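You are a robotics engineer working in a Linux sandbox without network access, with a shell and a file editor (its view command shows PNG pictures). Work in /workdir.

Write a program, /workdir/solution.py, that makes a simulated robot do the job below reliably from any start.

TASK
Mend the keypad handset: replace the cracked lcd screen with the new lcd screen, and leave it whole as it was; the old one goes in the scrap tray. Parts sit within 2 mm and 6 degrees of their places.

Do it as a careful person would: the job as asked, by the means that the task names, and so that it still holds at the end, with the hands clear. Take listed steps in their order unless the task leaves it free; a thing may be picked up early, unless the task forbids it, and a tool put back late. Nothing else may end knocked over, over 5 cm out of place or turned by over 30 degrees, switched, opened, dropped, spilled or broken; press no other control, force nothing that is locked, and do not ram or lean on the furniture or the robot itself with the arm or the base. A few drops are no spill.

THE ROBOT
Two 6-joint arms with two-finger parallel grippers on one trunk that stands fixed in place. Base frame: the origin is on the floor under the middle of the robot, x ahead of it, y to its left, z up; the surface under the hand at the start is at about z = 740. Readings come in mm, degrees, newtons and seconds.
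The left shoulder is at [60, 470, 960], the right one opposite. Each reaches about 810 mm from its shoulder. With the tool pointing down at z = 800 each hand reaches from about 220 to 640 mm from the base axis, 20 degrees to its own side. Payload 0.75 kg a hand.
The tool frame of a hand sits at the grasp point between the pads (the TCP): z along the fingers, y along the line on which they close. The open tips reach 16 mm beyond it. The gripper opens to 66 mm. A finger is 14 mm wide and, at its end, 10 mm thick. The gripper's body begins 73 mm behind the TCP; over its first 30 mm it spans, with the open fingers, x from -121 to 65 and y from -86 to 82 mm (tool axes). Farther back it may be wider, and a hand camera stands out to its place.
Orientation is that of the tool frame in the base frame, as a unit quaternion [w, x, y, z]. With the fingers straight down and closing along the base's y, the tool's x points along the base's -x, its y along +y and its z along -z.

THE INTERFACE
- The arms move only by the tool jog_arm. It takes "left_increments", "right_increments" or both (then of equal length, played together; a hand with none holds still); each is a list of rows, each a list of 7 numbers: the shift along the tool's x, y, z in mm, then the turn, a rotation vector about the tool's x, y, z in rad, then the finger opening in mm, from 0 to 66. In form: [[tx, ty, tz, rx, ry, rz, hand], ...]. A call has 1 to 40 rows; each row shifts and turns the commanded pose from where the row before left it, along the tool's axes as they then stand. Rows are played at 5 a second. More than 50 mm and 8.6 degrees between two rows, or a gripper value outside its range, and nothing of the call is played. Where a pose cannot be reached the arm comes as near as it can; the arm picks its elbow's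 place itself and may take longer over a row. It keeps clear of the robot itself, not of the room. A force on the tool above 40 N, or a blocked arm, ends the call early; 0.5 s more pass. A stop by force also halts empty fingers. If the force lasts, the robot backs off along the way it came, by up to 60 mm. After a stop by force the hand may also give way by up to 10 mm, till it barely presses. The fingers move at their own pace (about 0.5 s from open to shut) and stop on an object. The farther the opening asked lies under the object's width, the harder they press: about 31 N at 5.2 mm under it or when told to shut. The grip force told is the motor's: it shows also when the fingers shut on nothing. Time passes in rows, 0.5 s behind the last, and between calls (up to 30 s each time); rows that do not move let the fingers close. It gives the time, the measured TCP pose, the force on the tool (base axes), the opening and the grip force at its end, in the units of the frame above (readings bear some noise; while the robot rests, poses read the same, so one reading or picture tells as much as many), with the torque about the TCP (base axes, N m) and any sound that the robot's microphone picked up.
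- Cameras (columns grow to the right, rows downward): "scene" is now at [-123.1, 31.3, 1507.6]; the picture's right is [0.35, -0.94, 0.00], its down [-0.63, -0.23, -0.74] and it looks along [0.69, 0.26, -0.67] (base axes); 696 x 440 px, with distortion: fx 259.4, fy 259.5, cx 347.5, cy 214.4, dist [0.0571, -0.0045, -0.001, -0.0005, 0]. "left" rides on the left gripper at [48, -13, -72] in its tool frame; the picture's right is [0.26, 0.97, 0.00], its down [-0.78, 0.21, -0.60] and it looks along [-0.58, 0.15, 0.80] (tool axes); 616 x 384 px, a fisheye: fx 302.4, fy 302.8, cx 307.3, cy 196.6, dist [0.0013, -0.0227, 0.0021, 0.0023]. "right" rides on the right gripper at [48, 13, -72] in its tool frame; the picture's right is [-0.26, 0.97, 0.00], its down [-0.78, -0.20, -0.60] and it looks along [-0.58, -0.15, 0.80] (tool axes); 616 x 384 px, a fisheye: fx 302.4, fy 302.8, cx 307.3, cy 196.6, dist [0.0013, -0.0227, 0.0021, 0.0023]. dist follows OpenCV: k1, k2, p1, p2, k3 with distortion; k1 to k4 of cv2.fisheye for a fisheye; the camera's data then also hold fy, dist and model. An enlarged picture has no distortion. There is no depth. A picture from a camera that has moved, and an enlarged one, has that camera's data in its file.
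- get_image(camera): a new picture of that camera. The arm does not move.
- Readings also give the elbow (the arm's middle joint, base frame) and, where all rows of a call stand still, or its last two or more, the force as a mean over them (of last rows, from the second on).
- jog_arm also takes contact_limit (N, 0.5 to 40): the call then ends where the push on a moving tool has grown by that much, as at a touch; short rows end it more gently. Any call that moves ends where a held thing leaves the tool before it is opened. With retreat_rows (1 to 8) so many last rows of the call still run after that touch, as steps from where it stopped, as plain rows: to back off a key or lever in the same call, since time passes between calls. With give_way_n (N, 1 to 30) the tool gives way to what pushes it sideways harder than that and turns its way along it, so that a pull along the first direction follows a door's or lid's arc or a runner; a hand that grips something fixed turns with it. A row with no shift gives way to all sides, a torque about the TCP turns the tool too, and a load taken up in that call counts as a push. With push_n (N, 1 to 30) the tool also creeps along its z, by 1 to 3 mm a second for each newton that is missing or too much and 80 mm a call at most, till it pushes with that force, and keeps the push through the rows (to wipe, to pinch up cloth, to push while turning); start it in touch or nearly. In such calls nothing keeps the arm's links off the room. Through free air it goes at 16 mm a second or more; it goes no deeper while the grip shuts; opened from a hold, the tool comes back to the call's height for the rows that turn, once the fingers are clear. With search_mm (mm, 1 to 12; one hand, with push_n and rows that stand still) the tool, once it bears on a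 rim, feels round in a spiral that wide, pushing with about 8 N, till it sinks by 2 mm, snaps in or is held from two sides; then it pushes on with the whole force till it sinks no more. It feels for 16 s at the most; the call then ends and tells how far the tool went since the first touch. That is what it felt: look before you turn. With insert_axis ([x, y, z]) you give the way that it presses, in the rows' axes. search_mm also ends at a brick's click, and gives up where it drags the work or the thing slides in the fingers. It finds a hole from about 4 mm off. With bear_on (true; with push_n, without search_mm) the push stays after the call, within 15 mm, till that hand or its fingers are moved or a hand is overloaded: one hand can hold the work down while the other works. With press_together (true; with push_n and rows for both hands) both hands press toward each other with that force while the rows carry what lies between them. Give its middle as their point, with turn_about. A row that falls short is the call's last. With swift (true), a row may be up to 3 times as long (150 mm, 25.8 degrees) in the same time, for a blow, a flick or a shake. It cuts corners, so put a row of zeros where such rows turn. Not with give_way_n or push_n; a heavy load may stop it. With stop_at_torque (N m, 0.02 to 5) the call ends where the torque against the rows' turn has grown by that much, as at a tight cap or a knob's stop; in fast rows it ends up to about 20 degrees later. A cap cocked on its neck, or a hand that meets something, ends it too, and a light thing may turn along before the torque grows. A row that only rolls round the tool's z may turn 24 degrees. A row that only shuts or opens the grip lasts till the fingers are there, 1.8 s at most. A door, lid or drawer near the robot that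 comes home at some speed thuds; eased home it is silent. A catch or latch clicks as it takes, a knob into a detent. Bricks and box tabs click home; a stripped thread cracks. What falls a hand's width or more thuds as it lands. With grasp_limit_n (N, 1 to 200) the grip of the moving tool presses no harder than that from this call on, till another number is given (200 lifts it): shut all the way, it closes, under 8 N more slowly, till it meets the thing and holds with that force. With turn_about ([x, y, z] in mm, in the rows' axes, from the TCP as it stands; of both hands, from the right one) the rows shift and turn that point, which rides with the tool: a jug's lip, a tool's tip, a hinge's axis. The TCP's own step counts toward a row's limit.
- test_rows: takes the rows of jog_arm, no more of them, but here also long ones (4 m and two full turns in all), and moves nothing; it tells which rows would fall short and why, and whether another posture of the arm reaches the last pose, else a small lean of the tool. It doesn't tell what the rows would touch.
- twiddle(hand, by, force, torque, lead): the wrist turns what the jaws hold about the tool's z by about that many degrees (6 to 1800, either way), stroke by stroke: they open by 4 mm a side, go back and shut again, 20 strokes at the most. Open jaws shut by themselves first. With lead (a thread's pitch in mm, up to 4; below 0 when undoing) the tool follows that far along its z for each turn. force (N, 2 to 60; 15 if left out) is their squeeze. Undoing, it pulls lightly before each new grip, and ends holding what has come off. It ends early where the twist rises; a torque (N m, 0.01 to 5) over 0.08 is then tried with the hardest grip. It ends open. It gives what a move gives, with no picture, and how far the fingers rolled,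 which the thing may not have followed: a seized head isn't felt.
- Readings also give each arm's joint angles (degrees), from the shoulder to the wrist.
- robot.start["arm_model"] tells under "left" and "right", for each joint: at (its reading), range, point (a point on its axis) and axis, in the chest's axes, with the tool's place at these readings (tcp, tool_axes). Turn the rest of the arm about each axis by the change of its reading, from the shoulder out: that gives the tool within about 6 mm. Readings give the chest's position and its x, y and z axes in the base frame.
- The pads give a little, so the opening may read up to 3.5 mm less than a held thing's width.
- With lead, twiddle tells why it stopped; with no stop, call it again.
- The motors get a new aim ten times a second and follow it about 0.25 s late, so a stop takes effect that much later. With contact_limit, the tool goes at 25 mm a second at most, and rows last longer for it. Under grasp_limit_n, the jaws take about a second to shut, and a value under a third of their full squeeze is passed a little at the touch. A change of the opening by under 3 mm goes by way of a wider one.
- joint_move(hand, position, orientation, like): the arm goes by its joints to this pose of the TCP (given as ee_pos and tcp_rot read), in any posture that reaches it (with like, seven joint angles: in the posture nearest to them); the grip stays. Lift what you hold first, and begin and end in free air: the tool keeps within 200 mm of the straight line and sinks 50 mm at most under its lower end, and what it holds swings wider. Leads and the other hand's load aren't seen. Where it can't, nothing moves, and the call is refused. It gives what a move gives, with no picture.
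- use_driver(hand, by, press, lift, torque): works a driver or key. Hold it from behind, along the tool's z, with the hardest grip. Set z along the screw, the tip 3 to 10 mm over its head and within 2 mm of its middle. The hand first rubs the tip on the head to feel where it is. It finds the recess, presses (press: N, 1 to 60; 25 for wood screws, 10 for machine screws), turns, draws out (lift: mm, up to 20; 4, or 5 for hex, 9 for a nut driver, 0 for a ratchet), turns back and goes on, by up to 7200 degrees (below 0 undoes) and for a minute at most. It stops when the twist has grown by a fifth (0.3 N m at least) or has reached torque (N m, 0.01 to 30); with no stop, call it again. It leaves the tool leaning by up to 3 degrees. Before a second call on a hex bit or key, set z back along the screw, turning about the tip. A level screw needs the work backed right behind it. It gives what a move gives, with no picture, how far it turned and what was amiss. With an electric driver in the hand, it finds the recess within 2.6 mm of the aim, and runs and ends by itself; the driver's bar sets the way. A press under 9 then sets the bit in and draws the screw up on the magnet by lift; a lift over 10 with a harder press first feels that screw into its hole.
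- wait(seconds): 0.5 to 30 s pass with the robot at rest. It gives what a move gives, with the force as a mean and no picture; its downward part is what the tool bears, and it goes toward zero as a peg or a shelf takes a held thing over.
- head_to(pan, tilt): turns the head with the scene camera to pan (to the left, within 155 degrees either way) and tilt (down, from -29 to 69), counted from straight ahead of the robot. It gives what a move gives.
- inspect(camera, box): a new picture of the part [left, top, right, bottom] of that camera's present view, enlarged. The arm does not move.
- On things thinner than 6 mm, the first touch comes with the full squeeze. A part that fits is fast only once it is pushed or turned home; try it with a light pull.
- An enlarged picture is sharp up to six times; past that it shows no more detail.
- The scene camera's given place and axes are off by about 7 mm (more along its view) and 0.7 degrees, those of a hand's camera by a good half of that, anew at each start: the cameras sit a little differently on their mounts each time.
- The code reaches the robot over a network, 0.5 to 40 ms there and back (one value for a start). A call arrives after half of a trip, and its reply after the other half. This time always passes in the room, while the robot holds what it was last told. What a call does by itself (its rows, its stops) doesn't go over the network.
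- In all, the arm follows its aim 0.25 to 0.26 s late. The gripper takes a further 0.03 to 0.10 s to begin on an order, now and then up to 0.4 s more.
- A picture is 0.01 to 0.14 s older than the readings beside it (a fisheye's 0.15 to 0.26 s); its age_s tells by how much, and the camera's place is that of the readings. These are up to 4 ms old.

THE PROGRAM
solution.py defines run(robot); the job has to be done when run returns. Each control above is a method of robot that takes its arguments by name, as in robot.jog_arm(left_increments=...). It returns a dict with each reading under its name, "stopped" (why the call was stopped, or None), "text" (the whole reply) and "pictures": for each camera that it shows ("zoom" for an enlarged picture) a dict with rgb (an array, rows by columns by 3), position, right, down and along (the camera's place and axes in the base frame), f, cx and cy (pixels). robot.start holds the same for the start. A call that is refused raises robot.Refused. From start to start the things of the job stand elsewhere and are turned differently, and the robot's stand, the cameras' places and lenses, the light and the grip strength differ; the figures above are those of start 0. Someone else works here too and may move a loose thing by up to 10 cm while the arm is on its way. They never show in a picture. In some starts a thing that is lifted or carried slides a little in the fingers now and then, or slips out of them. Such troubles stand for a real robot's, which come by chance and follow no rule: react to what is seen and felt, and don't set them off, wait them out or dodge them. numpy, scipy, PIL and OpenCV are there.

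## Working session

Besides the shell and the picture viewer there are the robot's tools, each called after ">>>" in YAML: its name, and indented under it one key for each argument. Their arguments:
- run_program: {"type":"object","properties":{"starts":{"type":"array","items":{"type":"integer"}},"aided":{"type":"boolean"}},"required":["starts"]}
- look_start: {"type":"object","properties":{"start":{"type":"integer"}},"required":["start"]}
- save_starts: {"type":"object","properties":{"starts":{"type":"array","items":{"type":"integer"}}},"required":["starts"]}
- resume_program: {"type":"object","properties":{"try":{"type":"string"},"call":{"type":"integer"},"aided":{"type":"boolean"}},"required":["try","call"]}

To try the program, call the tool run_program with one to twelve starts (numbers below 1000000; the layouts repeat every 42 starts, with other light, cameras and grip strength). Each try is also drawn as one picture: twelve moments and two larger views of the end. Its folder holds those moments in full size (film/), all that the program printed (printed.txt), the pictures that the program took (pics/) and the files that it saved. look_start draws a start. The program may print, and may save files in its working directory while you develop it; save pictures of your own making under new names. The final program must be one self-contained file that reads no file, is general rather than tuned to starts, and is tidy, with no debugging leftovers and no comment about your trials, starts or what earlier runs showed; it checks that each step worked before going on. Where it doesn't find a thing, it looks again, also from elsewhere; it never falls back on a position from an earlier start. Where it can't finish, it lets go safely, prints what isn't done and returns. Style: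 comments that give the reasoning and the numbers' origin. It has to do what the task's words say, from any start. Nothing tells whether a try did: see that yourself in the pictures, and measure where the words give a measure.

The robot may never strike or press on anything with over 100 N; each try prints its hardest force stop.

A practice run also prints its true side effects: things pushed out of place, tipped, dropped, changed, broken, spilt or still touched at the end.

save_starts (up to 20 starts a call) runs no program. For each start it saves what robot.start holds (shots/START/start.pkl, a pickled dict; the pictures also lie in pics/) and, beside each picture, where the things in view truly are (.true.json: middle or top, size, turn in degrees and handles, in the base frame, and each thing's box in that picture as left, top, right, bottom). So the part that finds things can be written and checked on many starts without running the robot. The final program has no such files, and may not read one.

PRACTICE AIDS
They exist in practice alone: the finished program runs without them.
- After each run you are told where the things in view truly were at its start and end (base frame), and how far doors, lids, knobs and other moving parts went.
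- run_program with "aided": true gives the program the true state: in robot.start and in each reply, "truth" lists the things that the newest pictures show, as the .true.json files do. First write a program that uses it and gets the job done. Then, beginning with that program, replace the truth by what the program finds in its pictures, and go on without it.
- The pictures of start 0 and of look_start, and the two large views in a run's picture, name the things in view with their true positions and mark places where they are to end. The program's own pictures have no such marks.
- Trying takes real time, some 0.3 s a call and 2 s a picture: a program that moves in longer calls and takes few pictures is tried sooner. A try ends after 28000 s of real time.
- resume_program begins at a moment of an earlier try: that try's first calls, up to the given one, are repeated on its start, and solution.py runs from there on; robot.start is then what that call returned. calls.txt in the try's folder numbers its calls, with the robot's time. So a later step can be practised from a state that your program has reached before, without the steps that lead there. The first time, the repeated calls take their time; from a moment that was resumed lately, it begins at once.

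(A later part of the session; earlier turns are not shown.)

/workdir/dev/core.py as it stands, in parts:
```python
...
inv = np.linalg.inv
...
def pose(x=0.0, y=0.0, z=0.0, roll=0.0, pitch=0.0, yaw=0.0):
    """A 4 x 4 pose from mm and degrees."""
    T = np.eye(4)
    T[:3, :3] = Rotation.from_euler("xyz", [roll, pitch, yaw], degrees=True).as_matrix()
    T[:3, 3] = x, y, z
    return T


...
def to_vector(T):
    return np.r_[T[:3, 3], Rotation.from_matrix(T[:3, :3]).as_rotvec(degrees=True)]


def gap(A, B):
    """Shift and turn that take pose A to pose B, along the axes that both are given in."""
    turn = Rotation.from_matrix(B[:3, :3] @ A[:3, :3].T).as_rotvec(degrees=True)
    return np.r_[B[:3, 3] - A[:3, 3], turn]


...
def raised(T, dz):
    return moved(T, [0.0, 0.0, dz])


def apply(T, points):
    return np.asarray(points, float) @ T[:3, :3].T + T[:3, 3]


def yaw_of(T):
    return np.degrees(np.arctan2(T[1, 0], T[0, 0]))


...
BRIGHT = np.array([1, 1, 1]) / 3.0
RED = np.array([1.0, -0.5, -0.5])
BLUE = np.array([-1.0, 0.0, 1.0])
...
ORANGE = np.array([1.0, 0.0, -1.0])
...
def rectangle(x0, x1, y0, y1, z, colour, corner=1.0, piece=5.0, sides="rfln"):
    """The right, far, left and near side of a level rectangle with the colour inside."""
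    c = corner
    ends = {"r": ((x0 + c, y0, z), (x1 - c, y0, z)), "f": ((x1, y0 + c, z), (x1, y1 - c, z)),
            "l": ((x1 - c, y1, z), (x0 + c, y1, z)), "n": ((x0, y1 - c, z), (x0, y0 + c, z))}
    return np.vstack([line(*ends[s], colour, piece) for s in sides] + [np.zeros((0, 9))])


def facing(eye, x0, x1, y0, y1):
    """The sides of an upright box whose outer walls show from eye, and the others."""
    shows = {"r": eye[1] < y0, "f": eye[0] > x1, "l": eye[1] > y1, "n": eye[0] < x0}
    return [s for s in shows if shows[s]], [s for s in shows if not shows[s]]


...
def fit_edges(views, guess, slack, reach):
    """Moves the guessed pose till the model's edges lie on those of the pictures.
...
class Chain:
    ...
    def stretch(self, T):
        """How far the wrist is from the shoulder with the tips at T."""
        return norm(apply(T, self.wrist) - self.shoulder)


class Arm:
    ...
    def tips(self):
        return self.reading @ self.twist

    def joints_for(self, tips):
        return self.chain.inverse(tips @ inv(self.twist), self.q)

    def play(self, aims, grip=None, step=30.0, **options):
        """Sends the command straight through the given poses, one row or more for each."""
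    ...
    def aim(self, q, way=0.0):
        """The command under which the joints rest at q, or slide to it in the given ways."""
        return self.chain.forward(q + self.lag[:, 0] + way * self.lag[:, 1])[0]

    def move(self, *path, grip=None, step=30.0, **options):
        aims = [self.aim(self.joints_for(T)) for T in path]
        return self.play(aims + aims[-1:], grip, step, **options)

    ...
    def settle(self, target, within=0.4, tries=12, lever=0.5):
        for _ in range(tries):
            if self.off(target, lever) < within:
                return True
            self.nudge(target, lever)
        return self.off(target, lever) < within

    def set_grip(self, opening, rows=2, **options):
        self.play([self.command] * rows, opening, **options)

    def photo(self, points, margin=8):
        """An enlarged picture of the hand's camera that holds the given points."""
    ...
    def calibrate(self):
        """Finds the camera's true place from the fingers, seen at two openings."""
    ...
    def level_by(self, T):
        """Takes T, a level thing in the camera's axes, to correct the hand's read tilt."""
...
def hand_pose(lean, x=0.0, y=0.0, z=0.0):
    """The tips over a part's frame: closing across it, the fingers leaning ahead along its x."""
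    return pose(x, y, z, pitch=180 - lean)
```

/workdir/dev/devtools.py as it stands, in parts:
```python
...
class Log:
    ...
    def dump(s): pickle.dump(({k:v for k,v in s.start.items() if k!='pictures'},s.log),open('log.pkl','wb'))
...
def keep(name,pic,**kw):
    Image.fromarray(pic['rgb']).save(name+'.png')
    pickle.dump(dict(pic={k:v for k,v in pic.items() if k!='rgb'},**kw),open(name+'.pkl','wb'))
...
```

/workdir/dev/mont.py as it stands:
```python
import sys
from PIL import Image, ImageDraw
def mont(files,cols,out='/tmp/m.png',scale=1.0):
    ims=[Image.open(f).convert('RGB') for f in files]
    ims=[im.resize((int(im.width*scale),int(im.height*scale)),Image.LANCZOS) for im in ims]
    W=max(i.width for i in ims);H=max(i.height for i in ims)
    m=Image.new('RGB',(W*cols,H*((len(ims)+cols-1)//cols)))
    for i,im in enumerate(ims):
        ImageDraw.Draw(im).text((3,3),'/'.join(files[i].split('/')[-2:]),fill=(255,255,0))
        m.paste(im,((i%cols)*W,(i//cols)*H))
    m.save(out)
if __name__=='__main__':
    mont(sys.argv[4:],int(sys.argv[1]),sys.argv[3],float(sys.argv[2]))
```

View /tmp/m.png

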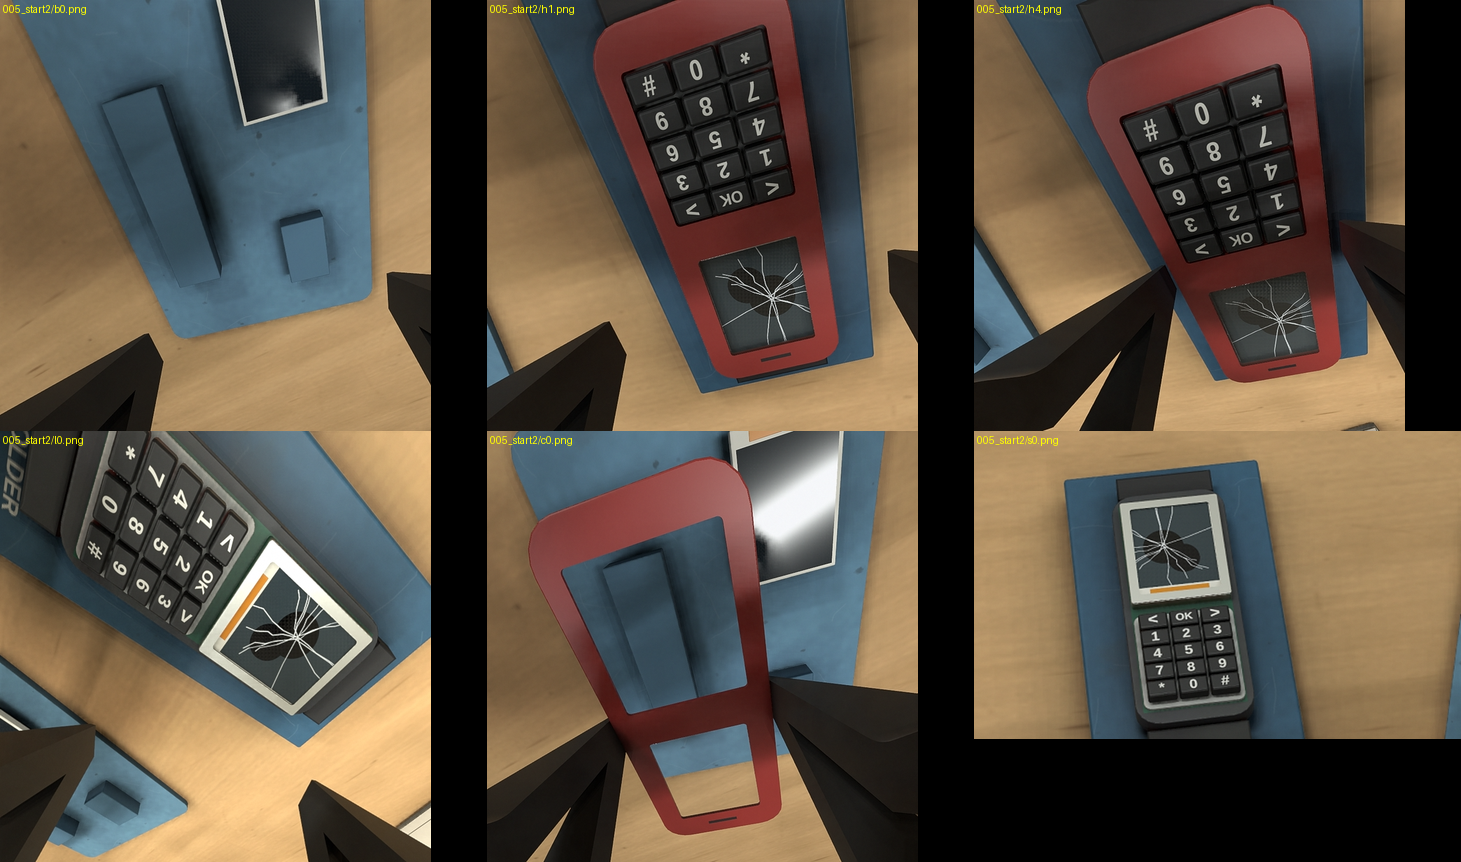

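```bash
cd /workdir; python3 dev/mont.py 2 1.2 /tmp/m.png runs/005_start2/{l0,l1}.png; cat dev/ba5.py; tail -60 runs/005_start2/printed.txt; cat runs/005_start2/pics/101_zoom.json; cat runs/005_start2/pics/100_scene.json
```

```text
exec(open('/workdir/dev/off.py').read())
ds=[kept(f'/workdir/runs/005_start2/b{i}') for i in range(5)]
pics=[d['pic'] for d in ds];Ts=pickle.load(open('/tmp/bT.pkl','rb'))
par=dict(ax=0,ay=-31.5,al=42,aw=12,az=10,bx=38.5,by=28.5,bl=15.5,bw=10.5,bz=7,cx=-43.5,cy=28.5,cz=7,i0=-18.4,i1=21.8,iw=16.6,o0=-22.7,o1=-18.9,ow=12,ll=23,lw=18)
def model(p,e,i):
    o=[rectn(-85,85,-65,65,-6,BLUE,12,(14,10))]
    o.append(rectn(p['ax']-p['al'],p['ax']+p['al'],p['ay']-p['aw'],p['ay']+p['aw'],p['az'],ANY,1,(10,3)))
    o.append(rectn(p['bx']-p['bl'],p['bx']+p['bl'],p['by']-p['bw'],p['by']+p['bw'],p['bz'],ANY,1,(5,3)))
    x,y,z=p['cx'],p['cy'],p['cz']
    o.append(rectn(x-p['ll'],x+p['ll'],y-p['lw'],y+p['lw'],z,BRIGHT,1,(6,5),facing(e,-66.5,-20.5,10.5,46.5)[1]))
    o.append(rectn(x+p['i0'],x+p['i1'],y-p['iw'],y+p['iw'],z,-BRIGHT,1,(6,5)))
    o.append(rectn(x+p['o0'],x+p['o1'],y-p['ow'],y+p['ow'],z,ORANGE,.7,(1,4)))
    return np.vstack(o)
par,Ts=bundle(pics,Ts,model,par,list(par),(6,4,3,3))
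ds=[kept(f'/workdir/runs/005_start2/{i}') for i in ('l0','l1','h6')]
pics=[d['pic'] for d in ds];Ts=[]
for d in ds[:2]:
    m=lambda T:np.vstack([rectangle(-80,80,-42,42,-16,BLUE,3,8),rectangle(-1.5,49.5,-20.5,20.5,5,BRIGHT,2,5,facing(inv(T)[:3,3],-1.5,49.5,-20.5,20.5)[1])])
    f=max((fit_edges([(d['pic'],m)],d['T']@pose(a,b),[8,8,8,2,2,2],4) for a in(-8,-4,0,4,8) for b in(-8,-4,0,4,8)),key=lambda f:f.hits);Ts.append(f.T);print(f.hits,f.shown,to_vector(inv(d['T'])@f.T))
h=kept('/workdir/runs/005_start2/h1');pickle.dump(Ts,open('/tmp/lT.pkl','wb'))
show([ortho(pics[0],Ts[0],(-62,62),(-28,28),5,8,5),ortho(pics[1],Ts[1],(-62,62),(-28,28),5,8,5),ortho(h['pic'],h['T'],(-62,62),(-28,28),7,8,5)],3)
    [ 0.34  0.28  0.05  0.1  -0.26  0.12]
    [ 0.34  0.18 -0.15  0.08 -0.25  0.12]
    [-1.39 -1.   -0.01 -0.31  0.23 -0.06]
    [-0.19 -0.38  0.36 -0.15 -0.11  0.05]
    [-0.1  -0.38  0.26 -0.15 -0.11  0.05]
    [-0.1  -0.38  0.17 -0.15 -0.11  0.05]
   lag [ 0.22 -0.66  0.33  0.48 -0.12 -0.15  0.39  0.79  0.49  0.16  0.12  0.24]
h3 93 138 [0.02 0.02 0.05 0.06 0.07 0.03] H [365.19 -54.2  771.81   0.     0.    -1.09] twist [-0.35 -1.83  0.02] tips in H [ 0.12  0.3   7.77  0.15  0.17 -0.01]
    [ 0.79  0.31 -0.18  0.16 -0.15 -0.27]
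    [-0.63 -0.57  0.44 -0.08  0.3   0.15]
    [0.52 0.88 0.33 0.29 0.04 0.17]
    [ 0.51  0.78  0.13  0.27  0.04 -0.01]
    [-0.44 -1.09  0.14 -0.2   0.28  0.  ]
    [ 0.99  1.45  0.12  0.44 -0.16  0.05]
    [-0.11 -0.8  -0.16 -0.14  0.15  0.05]
    [-0.11 -0.8  -0.15 -0.17  0.17  0.05]
    [-0.57  0.59 -0.26  0.22  0.32  0.05]
    [ 1.28 -0.23 -0.38  0.01 -0.18 -0.02]
   lag [ 0.2  -0.66  0.28  0.41 -0.19 -0.07  0.38  0.79  0.53  0.05  0.1   0.29]
h4 106 140 [0.02 0.02 0.05 0.06 0.06 0.03] H [365.   -54.45 772.07   0.     0.    -1.12] twist [-0.39 -1.93  0.03] tips in H [-1.1   0.46  0.12  0.03  0.08  0.04]
time: 83.2
left_ee_pos: [331.9, 329.4, 1016.9]
left_tcp_rot: [0.005, -0.003, 1.0, -0.009]
left_force: [1.3, -0.7, 0.5]
left_mean force: [0.49, -0.52, -0.04]
left_moment: [-0.02, -0.01, 0.03]
left_opening: 66.0
left_gripper_force: 0.0
left_joint angles: [27.0, -9.9, 0.0, 109.4, 0.6, 79.7, 27.1]
left_elbow: [64.8, 468.6, 1266.6]
right_ee_pos: [367.2, -54.1, 787.4]
right_tcp_rot: [0.017, 0.01, 1.0, -0.004]
right_force: [-3.0, -3.4, 0.1]
right_mean force: [-1.7, -1.58, -0.13]
right_moment: [0.16, -0.09, -0.02]
right_opening: 49.3
right_gripper_force: 32.9
right_joint angles: [54.3, 44.3, 0.0, 74.8, -2.1, 60.1, 56.3]
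right_elbow: [206.0, -263.2, 1131.8]
right joints allow a turn about the tool's z of: [110.0, -230.0]
chest position: [0.0, -0.2, 960.3]
chest axes: [[1.0, 0.0, 0.0], [0.0, 1.0, 0.0], [0.0, 0.0, 1.0]]
head pan, tilt: [20.0, 52.8]
h5 98 140 [0.02 0.02 0.04 0.06 0.06 0.03] H [365.2  -54.24 772.04  -0.     0.    -1.09] twist [-0.41 -1.87  0.03] tips in H [-1.2   0.06  0.25  0.03  0.14  0.01]
3 [-0.1   0.   -0.   -0.01  0.01  0.  ] [ 1.1  2.2 -3.7] 49.3
   >> 67 heard: pop
6 [-0.3  -0.3   0.3  -0.1   0.07 -0.  ] [ 2.9  4.7 -3.7] 49.3
9 [-0.3  -0.29  1.4  -0.13  0.09 -0.  ] [ 2.6  4.1 -4.8] 49.3
   >> 69 heard: pop
12 [-1.55 -1.38  3.91 -0.4   0.35 -0.03] [ 2.7  5.5 -6.9] 49.3
15 [-2.76 -2.19  6.54 -0.7   0.55  0.02] [ 1.4  4.  -4.7] 49.3
18 [-3.35 -2.42  8.54 -0.78  0.61  0.05] [ 1.5  2.  -4.4] 49.3
21 [-3.16 -2.72 12.33 -0.77  0.58  0.02] [ 2.   3.1 -5.4] 49.3
24 [-3.69 -3.64 14.45 -1.02  0.75 -0.  ] [ 0.6 -0.3 -4.3] 49.3
27 [-3.58 -3.63 17.74 -0.98  0.73 -0.05] [ 0.2  1.4 -5.6] 49.3
30 [-3.39 -3.34 20.05 -0.97  0.71 -0.06] [ 0.8 -0.8 -5. ] 49.3
33 [-3.48 -3.54 23.55 -0.96  0.73 -0.08] [-0.2  0.1 -5.4] 49.3
36 [-3.48 -3.74 25.94 -0.97  0.72 -0.1 ] [ 1.1  0.5 -4.8] 49.3
39 [-3.58 -3.94 29.04 -1.    0.74 -0.11] [-0.5 -0.2 -5. ] 49.3
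h6 25 43 [0.61 0.14 0.13 0.28 0.29 0.09] H [365.04 -54.37 773.21  -0.     0.    -0.94] twist [-0.23 -1.95  0.05] tips in H [-4.56 -3.81 28.12 -1.16  0.78 -0.29]
{"position": [-130.9, -10.5, 1488.9], "right": [-0.137, -0.9906, 0.0], "down": [-0.8113, 0.1122, -0.5738], "along": [0.5684, -0.0786, -0.819], "f": 3114.4, "cx": 442.2, "cy": 214.2, "age_s": 0.047}{"position": [-130.9, -10.5, 1488.9], "right": [-0.137, -0.9906, 0.0], "down": [-0.8113, 0.1122, -0.5738], "along": [0.5684, -0.0786, -0.819], "f": 313.0, "cx": 347.5, "cy": 214.4, "fy": 313.0, "dist": [0.0571, -0.0045, -0.001, -0.0005, 0], "model": "radial", "age_s": 0.03}
```

View /tmp/m.png

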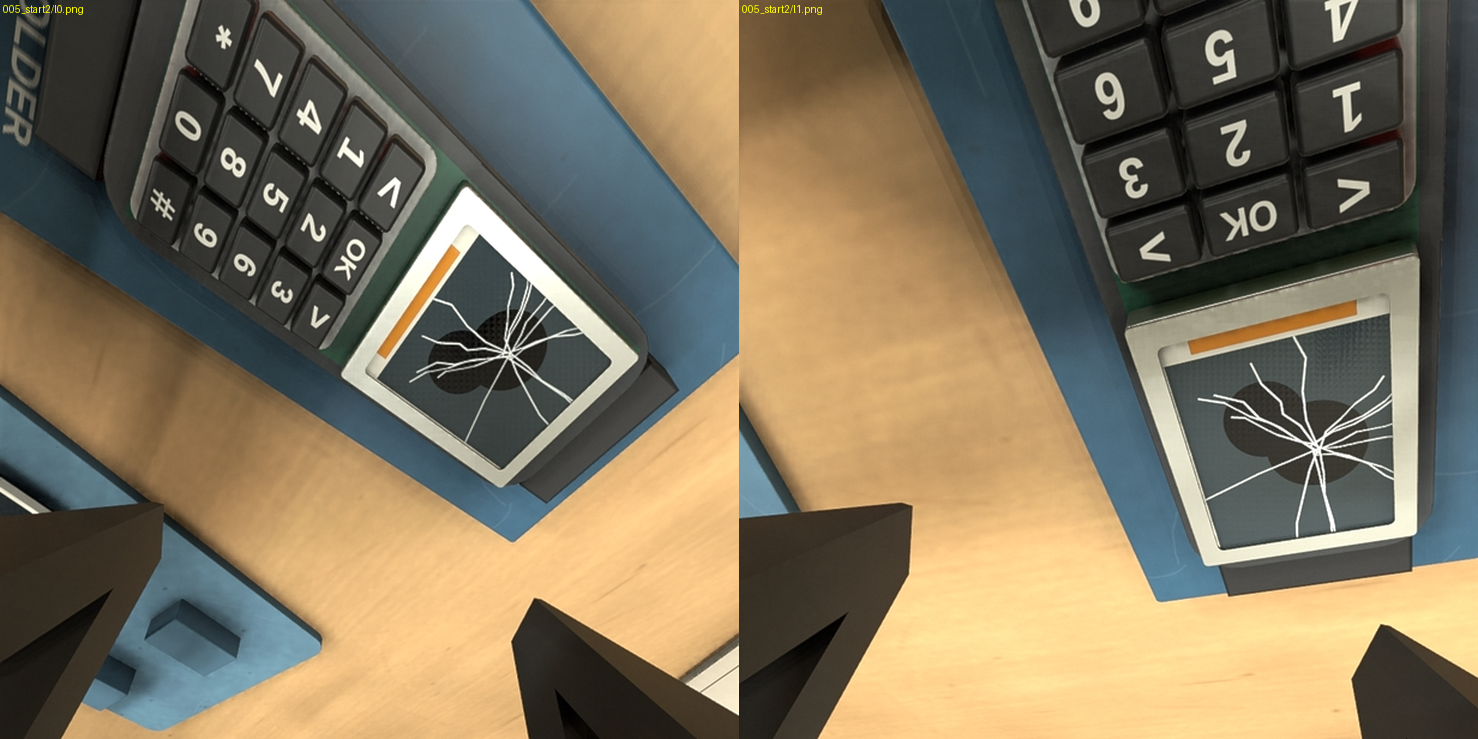

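```bash
cd /workdir; cat runs/006_start2/printed.txt | cut -c1-130; cat dev/an2.py
```

```text
# grip60 [-0.01  0.01  0.03  0.22  0.02  0.01] [-2.90 -2.80  1.00] [-0.04  0.02 -0.06] 32.7
# grip50 [ 0.00  0.00  0.02 -0.09 -0.08  0.01] [-0.40 -1.40  1.30] [-0.03  0.08  0.07] 33.9
# grip60 [-0.02  0.01  0.02  0.21 -0.09  0.01] [-1.00 -3.20  0.90] [-0.07  0.02 -0.05] 35.2
# grip50 [-0.00  0.05 -0.04  0.13  0.14  0.02] [-5.00 -5.60  0.50] [ 0.08 -0.01  0.02] 36.6
# grip60 [ 0.00  0.08 -0.07  0.13  0.39  0.02] [ 0.10  0.30  0.30] [-0.12  0.02 -0.02] 38.4
# grip50 [ 0.00  0.08 -0.07  0.13  0.31  0.02] [-0.70  0.00  0.50] [-0.08  0.01  0.01] 39.8
# grip60 [ 0.00  0.06 -0.08  0.14  0.11  0.02] [ 0.50 -0.40  1.00] [-0.09  0.05  0.01] 41.1
# grip50 [-0.00  0.06 -0.08  0.13  0.19  0.02] [-1.90 -2.20  0.40] [ 0.12 -0.03  0.04] 42.4
# j5  0.12 [-0.00  0.05 -0.07  0.13  0.11  0.02] [ 0.60  1.40  1.10] [-0.03  0.12  0.01] 43.2
# j5  0.24 [-0.00  0.04 -0.03  0.13  0.07  0.02] [ 0.90  1.90  1.30] [-0.04  0.06  0.00] 43.9
# j5  0.36 [ 0.00  0.06 -0.01  0.12  0.28  0.02] [-1.10 -1.90  0.00] [ 0.13  0.03 -0.01] 44.7
# j5  0.48 [ 0.00  0.08 -0.05  0.12  0.33  0.02] [-1.20 -1.50  0.20] [ 0.07  0.02  0.00] 45.4
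# j5  0.60 [ 0.00  0.08 -0.05  0.12  0.33  0.02] [-1.20 -1.50 -0.60] [ 0.02 -0.01  0.01] 46.2
# j5  0.72 [-0.02  0.07 -0.01  0.09  0.56 -0.02] [-0.30 -2.60 -0.10] [ 0.12  0.00  0.01] 46.9
# j5  0.60 [-0.02  0.08 -0.01  0.09  0.55 -0.02] [-1.40 -1.60  1.40] [ 0.12 -0.05  0.02] 47.7
# j5  0.48 [-0.02  0.10 -0.05  0.09  0.68 -0.02] [-3.80 -4.40 -0.90] [ 0.08 -0.02  0.01] 48.4
# j5  0.36 [-0.03  0.09 -0.07  0.08  0.43 -0.02] [ 0.60  0.30  0.30] [-0.09  0.03 -0.02] 49.1
# j5  0.24 [-0.03  0.10 -0.07  0.08  0.43 -0.02] [ 1.70  0.30  0.70] [-0.08  0.05  0.02] 49.9
# j5  0.12 [-0.03  0.09 -0.06  0.09  0.34 -0.02] [-2.40 -2.60  0.00] [-0.09  0.07  0.01] 50.6
# j5  0.00 [-0.00  0.12 -0.09  0.12  0.10 -0.01] [ 0.00  0.20  1.20] [-0.07  0.03  0.02] 51.4
# j5 -0.12 [-0.00  0.12 -0.09  0.12  0.10 -0.01] [-0.20  1.00  0.90] [-0.09  0.04 -0.01] 52.1
# j5 -0.24 [-0.01  0.09 -0.04  0.12 -0.26 -0.01] [ 0.60  0.60  1.20] [-0.08  0.03  0.05] 52.9
# j5 -0.36 [-0.01  0.07 -0.00  0.13 -0.30  0.02] [ 0.30  1.20  0.50] [-0.09  0.05 -0.04] 53.6
# j5 -0.24 [-0.01  0.08 -0.01  0.13 -0.31  0.02] [ 0.40  0.60  2.20] [-0.07  0.02 -0.02] 54.4
# j5 -0.12 [-0.01  0.11  0.02  0.10 -0.40 -0.01] [ 4.20  6.20  0.50] [-0.09  0.04  0.03] 55.1
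# j5  0.00 [-0.02  0.11  0.06  0.10 -0.16 -0.01] [-1.20 -1.60  0.70] [ 0.10  0.01  0.04] 55.8
# j4  0.16 [-0.02  0.11  0.06  0.10 -0.16 -0.01] [-1.00 -2.00 -0.40] [ 0.11 -0.01  0.03] 56.6
# j4  0.32 [-0.01  0.12  0.05  0.33 -0.17 -0.00] [-0.30  1.00  0.50] [-0.03 -0.06  0.00] 57.3
# j4  0.48 [-0.01  0.10  0.09  0.33 -0.20  0.00] [ 0.90  0.20 -0.90] [ 0.04 -0.10  0.01] 58.1
# j4  0.64 [ 0.01  0.10  0.05  0.53 -0.15  0.01] [ 1.70  1.60 -0.20] [-0.04 -0.06 -0.04] 58.8
# j4  0.80 [-0.03  0.11  0.07  0.79 -0.14  0.01] [ 0.90  0.40  0.80] [-0.01 -0.05 -0.07] 59.6
# j4  0.96 [-0.03  0.11  0.08  0.81 -0.13  0.01] [-2.10 -2.40  0.10] [ 0.03 -0.08  0.01] 60.3
# j4  0.80 [-0.03  0.13  0.04  0.82 -0.09  0.01] [-2.20 -2.90 -0.20] [ 0.04 -0.07 -0.06] 61.0
# j4  0.64 [-0.03  0.13  0.04  0.82 -0.09  0.01] [ 0.80  1.30  0.50] [-0.05 -0.01 -0.04] 61.8
# j4  0.48 [-0.03  0.15  0.03  0.50 -0.13  0.01] [-1.10 -1.70  0.50] [-0.04  0.06  0.07] 62.5
# j4  0.32 [-0.01  0.15  0.03  0.44 -0.12  0.02] [ 1.20  1.10  0.20] [ 0.02  0.10  0.04] 63.3
# j4  0.16 [-0.01  0.12  0.08  0.43 -0.16  0.02] [ 1.70  2.50  0.00] [-0.02  0.06  0.01] 64.0
# j4  0.00 [-0.01  0.12  0.04  0.14 -0.15  0.02] [-2.80 -3.00  0.20] [ 0.10 -0.01  0.06] 64.8
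# j4 -0.16 [-0.01  0.12  0.04  0.14 -0.15  0.02] [ 2.10  1.00 -0.30] [-0.03  0.08  0.01] 65.5
# j4 -0.32 [-0.00  0.12  0.05 -0.21 -0.15  0.02] [ 2.10  2.50  1.50] [-0.02  0.04  0.04] 66.3
# j4 -0.48 [-0.01  0.11  0.06 -0.21 -0.14  0.02] [ 1.10  1.80  1.10] [-0.01  0.08  0.04] 67.0
# j4 -0.64 [ 0.01  0.13  0.07 -0.52 -0.13  0.03] [-1.90 -3.60 -0.70] [ 0.10  0.04  0.05] 67.7
# j4 -0.80 [ 0.01  0.13  0.07 -0.52 -0.13  0.03] [-1.30 -3.00  0.80] [ 0.09  0.03  0.05] 68.5
# j4  0.00 [ 0.00  0.15  0.06 -0.20 -0.05  0.02] [-2.30 -2.90 -0.10] [ 0.01 -0.11  0.06] 69.2
# j5pulse [ 0.00  0.12  0.02  0.10  0.21  0.02] [-2.60 -3.20 -0.40] [ 0.06 -0.06  0.00] 70.2
# j5pulse [ 0.00  0.15  0.02  0.12 -0.11  0.02] [ 2.40  3.10  1.10] [-0.11  0.03  0.02] 71.1
# j5pulse [ 0.01  0.16  0.01  0.10  0.19  0.02] [-2.00 -2.30  0.20] [-0.10  0.07 -0.03] 72.1
# j5pulse [ 0.01  0.16 -0.01  0.11 -0.03  0.02] [ 0.00 -0.90  0.40] [-0.09  0.04  0.00] 73.0
# j5pulse [ 0.01  0.14  0.07  0.10 -0.24  0.03] [ 3.60  5.50 -0.10] [-0.06  0.06  0.02] 74.0
# j1pulse [-0.01  0.13  0.08  0.10 -0.33  0.10] [ 4.30  6.10  0.40] [-0.08  0.06 -0.01] 74.9
# j1pulse [ 0.00  0.13  0.15  0.08 -0.45  0.10] [ 3.90  5.40  0.90] [-0.09  0.04  0.04] 75.8
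# j1pulse [-0.01  0.14  0.15  0.10 -0.35  0.03] [ 1.10  2.80 -0.20] [-0.10  0.01  0.00] 76.8
# j1pulse [-0.01  0.13  0.17  0.09  0.07  0.02] [-3.60 -4.80 -0.10] [ 0.07  0.03 -0.01] 77.7
# j1pulse [ 0.01  0.14  0.14  0.09 -0.29 -0.00] [ 0.40  0.50  0.70] [-0.06  0.06  0.01] 78.7
# j2pulse [ 0.03  0.17  0.09  0.00  0.17  0.01] [-2.40 -4.60  0.10] [-0.02  0.05 -0.03] 79.6
# j2pulse [ 0.02  0.16  0.07  0.02  0.07  0.01] [-1.60 -1.90  0.30] [-0.09  0.05  0.01] 80.6
# j2pulse [ 0.01  0.14 -0.14  0.01  0.16  0.00] [-1.90 -1.10  0.50] [-0.08  0.07  0.04] 81.6
# j2pulse [-0.01  0.14 -0.13  0.11  0.18  0.02] [-2.40 -3.90  0.40] [-0.07  0.00  0.02] 82.5
# j2pulse [ 0.03  0.28 -0.16  0.20  0.20  0.02] [-3.70 -5.50 -0.90] [ 0.11 -0.01 -0.03] 83.5
import pickle,sys; sys.path.insert(0,'/workdir/dev')
from core import *
np.set_printoptions(precision=2, suppress=True, linewidth=200,formatter={'float':lambda x:'%5.2f'%x})
st,log=pickle.load(open(sys.argv[1],'rb'))
st['pictures']={'right':dict(position=np.zeros(3),right=[1,0,0],down=[0,1,0],along=[0,0,1])}
class Rb: start=st
A=Arm(Rb,'right'); tool=A.command@inv(TIP)
for i,(n,kw,r) in enumerate(log):
    if n=='jog_arm' and 'right_increments' in kw:
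        qs=[]
        for row in kw['right_increments']:
            tool=tool@from_vector(np.r_[row[:3],np.degrees(row[3:6])]); qs.append(A.chain.inverse(tool@TIP,A.q))
        q0=A.q; A.read(r)
        if len(qs)==4: print(i,'push-q0',qs[0]-q0,'dq',A.q-q0,'push-q',qs[0]-A.q,'rest-q',qs[-1]-A.q,A.force[:2])
```

```bash
cd /workdir; cat > dev/e3.py <<'EOF'
def eye_of(T): return inv(T)[:3,3]
def holder_edges(T): return rectangle(-80,80,-42,42,-16,BLUE,3,8)
def board_edges(T):
    sh,hid=facing(eye_of(T),-85,85,-65,65)
    return np.vstack([rectangle(-85,85,-65,65,-5,BLUE,12,10,hid),rectangle(-85,85,-65,65,-10,BLUE,12,10,sh)])
def front_edges(T):
    sh,hid=facing(eye_of(T),-57.5,57.5,-25,25)
    return np.vstack([rectangle(-57.5,57.5,-25,25,6,RED,12,6,hid),rectangle(-48.1,-7.9,-18.7,18.7,6,-RED),rectangle(4.6,45.7,-16.5,16.5,6,-RED)])
def bezel_edges(T):
    sh,hid=facing(eye_of(T),-25.5,25.5,-20.5,20.5)
    return np.vstack([rectangle(-25.5,25.5,-20.5,20.5,5,BRIGHT,2,4,hid),rectangle(-21.5,21.5,-16.5,16.5,5,-BRIGHT,2,4)])
def lcd_edges(T):
    sh,hid=facing(eye_of(T),-23,23,-18,18)
    return np.vstack([rectangle(-23,23,-18,18,4,BRIGHT,1,4,hid),rectangle(-18.2,21.9,-16.5,16.5,4,-BRIGHT,1,4),rectangle(-23,-19,-12,12,4,ORANGE,.7,4)])
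def run(robot):
    robot=Log(robot)
    try: go(robot)
    finally: robot.dump()
corners=lambda T,a,b,z:apply(T,[[a,b,z],[a,-b,z],[-a,b,z],[-a,-b,z]])
def go(robot):
    L,R=Arm(robot,'left'),Arm(robot,'right')
    L.move(hand_pose(0,330,330,1000))
    R.move(hand_pose(4,400,-130,930))
    R.calibrate()
    S={'H':pose(365,-50,770),'B':pose(332,-225,750,yaw=-17)}
    n=[0]
    def wide(p,model,g,slack,r):
        fs=[fit_edges([(p,model)],g@pose(a,b),slack,3) for a in np.arange(-r,r+1,4) for b in np.arange(-r,r+1,4)]
        return max(fs,key=lambda f:f.hits)
    def look(name,s,part=None,P=None,held=False,r=0):
        p=R.photo(corners(S[s],85,44 if s=='H' else 66,-16))
        f=wide(p,holder_edges if s=='H' else board_edges,inv(R.tips@R.camera)@S[s],[5,5,5,2,2,2] if r else [1,1,1,.3,.3,.3],r)
        S[s]=R.level_by(f.T); C=R.tips@R.camera; out=None; g=None
        txt=''
        if part:
            g=wide(p,part,inv(C)@(R.tips if held else S[s])@P,[2,2,2,3,3,3] if held else [2,2,1,.3,.3,3],4)
            out=inv(R.tips if held else S[s])@C@g.T
            txt=f'part {g.hits}/{g.shown} in site {to_vector(inv(S[s])@C@g.T)}'
        n[0]+=1
        print(n[0],name,f'{f.hits}/{f.shown}',to_vector(S[s])[[0,1,2,5]],'tips',gap(hand_pose(4),inv(S[s])@R.tips),txt)
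        keep('%02d_%s'%(n[0],name),p,T=f.T,P=g.T if g else None); return out
    def glide(t,step=1.0,upto=40,verbose=False):
        """vertical, monotonic"""
        for i in range(upto):
            e=gap(R.tips,t)
            if abs(e[2])<.3: break
            dz=np.clip(e[2],-step,step)
            goal=R.joints_for(raised(t,dz-e[2])); dq=goal-R.q
            way=np.sign(dq)*(np.abs(dq)>.04)*[1,1,1,.5,.5,.5]
            R.play([R.aim(goal,way)])
            moved_=R.q-goal
            R.lag[:,0]-=np.clip(moved_,-.3,.3)*[.3,.3,.3,.15,.15,.15]
            if verbose: print('      ',gap(t,R.tips),R.force)
    def pick(name,s,part,P,z,width,open_):
        R.move(S[s]@P@hand_pose(4,0,0,z+45),grip=open_); P=look(name+'_a',s,part,P,r=8)
        flat=lambda P:pose(P[0,3],P[1,3],P0z,yaw=yaw_of(P))
        P0z={'front':0,'bezel':0,'old':0,'new':3}[name] if s=='H' or name=='new' else P[2,3]
        R.move(S[s]@flat(P)@hand_pose(4,0,0,z+14)); R.settle(S[s]@flat(P)@hand_pose(4,0,0,z+10),.7,4)
        P=look(name+'_b',s,part,P)
        t=S[s]@flat(P)@hand_pose(4,0,0,z)
        glide(t,1.5); print('   end',gap(t,R.tips),R.force)
        look(name+'_c',s,part,P)
        R.set_grip(0,4); print('   grip',R.opening,R.reply['right_gripper_force'])
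        P=look(name+'_d',s,part,P); held=inv(R.tips)@S[s]@P
        glide(raised(R.tips,14),2,14,name!='front')
        held=look(name+'_e',s,part,held,True); print('   held',to_vector(held),R.opening)
        R.move(raised(R.tips,35))
        return held
    def place(name,s,part,held,G,open_,verbose=True):
        R.move(S[s]@raised(G,40)@inv(held)); held=look(name+'_f',s,part,held,True,r=8)
        R.move(S[s]@raised(G,14)@inv(held)); R.settle(S[s]@raised(G,10)@inv(held),.7,4)
        held=look(name+'_g',s,part,held,True)
        t=S[s]@G@inv(held)
        glide(t,1.0,13,verbose); print('   end',gap(t,R.tips),R.force)
        look(name+'_h',s,part,held,True)
        R.set_grip(open_,4)
        glide(raised(R.tips,10),2,8); R.move(raised(R.tips,25))
        return look(name+'_i',s,part,G)
    h=pick('front','H',front_edges,pose(),0,50,58)
    F=place('front','B',front_edges,h,pose(0,-35,10-4.7),56)
    h=pick('bezel','H',bezel_edges,pose(24),2.6,41,47)
    Z=place('bezel','B',bezel_edges,h,pose(40,28,3),47)
    h=pick('old','H',lcd_edges,pose(24),2.3,36,41)
    for i,hp in enumerate([hand_pose(4,24,0,50),hand_pose(15,40,0,30),pose(24,yaw=60)@hand_pose(15,20,0,40)]):
        R.move(S['H']@hp); look('empty','H',lcd_edges,h,True,r=4)
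    T=pose(403,137,744,yaw=55)
    t=T@hand_pose(30,-20,0,16); print('stretch',R.chain.stretch(t))
    R.move(raised(R.tips,50),raised(t,60)); R.move(raised(t,5)); R.set_grip(46,4); keep('tray',R.photo(corners(T,60,50,0)),T=inv(R.tips@R.camera)@T)
    R.move(raised(t,80))
    for i,hp in enumerate([hand_pose(4,24,0,15),hand_pose(25,50,0,10),pose(24,yaw=60)@hand_pose(20,30,0,15)]):
        R.move(S['H']@raised(hp,30),S['H']@hp,grip=66); look('pocket','H',r=4)
    R.move(raised(R.tips,50))
    h=pick('new','B',lcd_edges,pose(-44,28,3),1.8,36,42)
    place('new','H',lcd_edges,h,pose(24),39)
    h=pick('bezel','B',bezel_edges,Z,2.5,41,48)
    place('bezel','H',bezel_edges,h,pose(24),45)
    h=pick('front','B',front_edges,F,0,50,58)
    place('front','H',front_edges,h,pose(),56)
EOF
cat dev/core.py dev/devtools.py dev/e3.py > solution.py; python3 -c "import solution"
```

```text
(no output)
```

>>> run_program:
  starts: [2]
  aided: true

```text
start 2: the program ran to its end; ended at 388 s after 382 calls; force stops 0; side effects: none; picture: runs/007_start2/film.png
truly, at the start (base frame, mm): new lcd screen middle [298.0, -186.0, 755.0], turned -107.0 degrees; keypad phone middle [365.0, -50.0, 767.0], turned -90.0 degrees; keypad middle [337.0, -50.0, 774.0], turned -90.0 degrees; screen bezel middle [389.0, -50.0, 773.0], turned -90.0 degrees; phone front middle [365.0, -50.0, 772.0], turned -90.0 degrees; cracked lcd screen middle [389.0, -50.0, 772.0], turned -90.0 degrees; scrap top [403.0, 137.0, 744.0], turned -127.0 degrees; spare screen board middle [332.0, -225.0, 750.0], turned -107.0 degrees; scrap tray middle [403.0, 137.0, 751.0], turned -127.0 degrees; phone holder middle [365.0, -50.0, 753.0], turned -90.0 degrees; keypad phone leaflet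 middle [700.0, -173.0, 873.0], turned -73.0 degrees; pressure plate middle [465.0, -533.0, 757.0], turned -90.0 degrees; replacement screen middle [305.0, -533.0, 754.0], turned -90.0 degrees; phone board middle [385.0, -625.0, 746.0], turned -90.0 degrees; foam pad middle [465.0, -625.0, 755.0], turned -90.0 degrees; purple phone middle [305.0, -625.0, 757.0], turned -90.0 degrees
truly, at the end (base frame, mm): new lcd screen middle [389.0, -50.0, 772.0], turned -91.0 degrees; keypad phone middle [365.0, -50.0, 767.0], turned -90.0 degrees; keypad middle [337.0, -50.0, 774.0], turned -90.0 degrees; screen bezel middle [389.0, -96.0, 779.0], turned -100.0 degrees; phone front middle [335.0, -149.0, 765.0], turned -102.0 degrees; cracked lcd screen middle [392.0, 128.0, 746.0], turned -34.0 degrees; scrap top [403.0, 137.0, 744.0], turned -127.0 degrees; phone holder middle [365.0, -50.0, 753.0], turned -90.0 degrees; spare screen board middle [343.0, -110.0, 773.0], turned -101.0 degrees; scrap tray middle [403.0, 137.0, 751.0], turned -127.0 degrees; keypad phone leaflet middle [700.0, -173.0, 873.0], turned -73.0 degrees; folded blue t-shirt middle [405.0, 546.0, 769.0], turned -89.0 degrees; folded blue t-shirt middle [411.0, 538.0, 749.0], turned -91.0 degrees
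.47 776.33  -1.53] tips [14.65 -5.03 31.21 -2.11  1.78 -0.77] part 21/67 in site [28.6  -6.48 -0.44  0.04 -0.09  1.86]
48 front_a 1/40 [ 336.33 -238.08  750.57  -18.27] tips [-11.72 -23.25  51.16   0.7   -0.    -0.32] part 0/81 in site [ -6.17 -38.44   5.16   0.1    0.1   -0.62]
49 front_b 0/33 [ 336.34 -238.08  750.57  -18.28] tips [ -6.64 -38.8   15.17   0.03  -0.02  -0.7 ] part 2/96 in site [-10.13 -33.94   5.2    0.1    0.1   -0.31]
   end [-0.31 -0.1   0.1  -0.09  0.04 -0.2 ] [-1.2 -0.1  3.2]
50 front_c 0/34 [ 336.34 -238.09  750.57  -18.28] tips [-10.39 -34.14   5.26  -0.1    0.    -0.5 ] part 2/96 in site [-14.16 -35.25   5.36   0.09   0.1   -1.49]
   grip 0.2 25.7
51 front_d 1/34 [ 336.49 -237.61  750.33  -18.24] tips [ -9.42 -34.32   4.38   0.02  -0.21  -0.59] part 4/96 in site [-14.02 -35.74   5.48   0.08   0.03   1.07]
52 front_e 0/34 [ 336.49 -237.61  750.33  -18.24] tips [ -9.36 -34.91  18.21  -0.03  -0.26  -0.77] part 3/94 in site [-14.31 -40.34  18.6    0.2    1.68   0.91]
   held [   4.83   -5.49   -0.75   -2.54 -174.04    0.43] 0.2
53 front_f 5/43 [376.62 -46.72 777.66  -0.65] tips [ 5.14  5.32 36.28 -0.46 -2.09 -2.96] part 7/92 in site [-0.15 -3.03 36.32 -0.23  0.28  2.83]
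54 front_g 2/47 [376.61 -47.44 778.11  -0.67] tips [ 5.65  9.41  9.74 -0.34 -1.85 -5.85] part 12/95 in site [-3.33  7.08 10.23 -1.35  1.03  1.14]
       [-1.54  3.93  9.77  0.28 -0.25  0.3 ] [ 6.9 10.6 -0.5]
       [-1.21 -0.61  9.97 -0.05  0.14 -0.19] [ 2.4  2.9 -0.1]
       [-0.42 -0.07  8.88  0.15  0.03 -0.2 ] [-5.4 -6.8  6.9]
       [-0.29 -0.33  8.67 -0.06  0.02 -0.12] [-6.4 -8.2  6.9]
       [-0.02 -0.26  8.67 -0.15  0.   -0.11] [-5.2 -7.5  8.1]
       [ 0.17  0.2   8.57  0.09  0.03 -0.11] [1.5 2.8 9.4]
       [ 0.37  0.3   8.57  0.11  0.01 -0.11] [1.1 1.6 9.6]
       [ 0.51  0.34  8.57  0.12 -0.08 -0.08] [0.5 0.5 9.7]
       [ 0.61  0.33  8.57  0.13 -0.09 -0.08] [0.6 1.7 9.7]
       [ 0.74  0.43  8.47  0.14 -0.12 -0.07] [0.2 1.5 9.8]
       [ 0.55  0.53  8.27  0.16 -0.12 -0.05] [ 0.7  1.  10.4]
       [ 0.74  0.66  8.07  0.24 -0.16 -0.06] [ 4.2  5.8 12.3]
       [ 0.88  0.76  8.16  0.24 -0.26 -0.01] [-3.4 -4.6 10.3]
   end [ 0.88  0.76  8.16  0.24 -0.26 -0.01] [-3.4 -4.6 10.3]
55 front_h 0/45 [376.61 -47.46 778.11  -0.66] tips [ 9.9   2.95  7.89  1.3  -3.04 -7.02] part 6/93 in site [-4.42  4.73  6.03 -0.21  0.65 -0.02]
56 front_i 1/44 [376.61 -47.56 778.16  -0.67] tips [ 5.55 -0.82 22.58  0.33 -2.06 -7.14] part 14/95 in site [-3.43 -3.03 -0.07  0.03  0.    1.52]
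```

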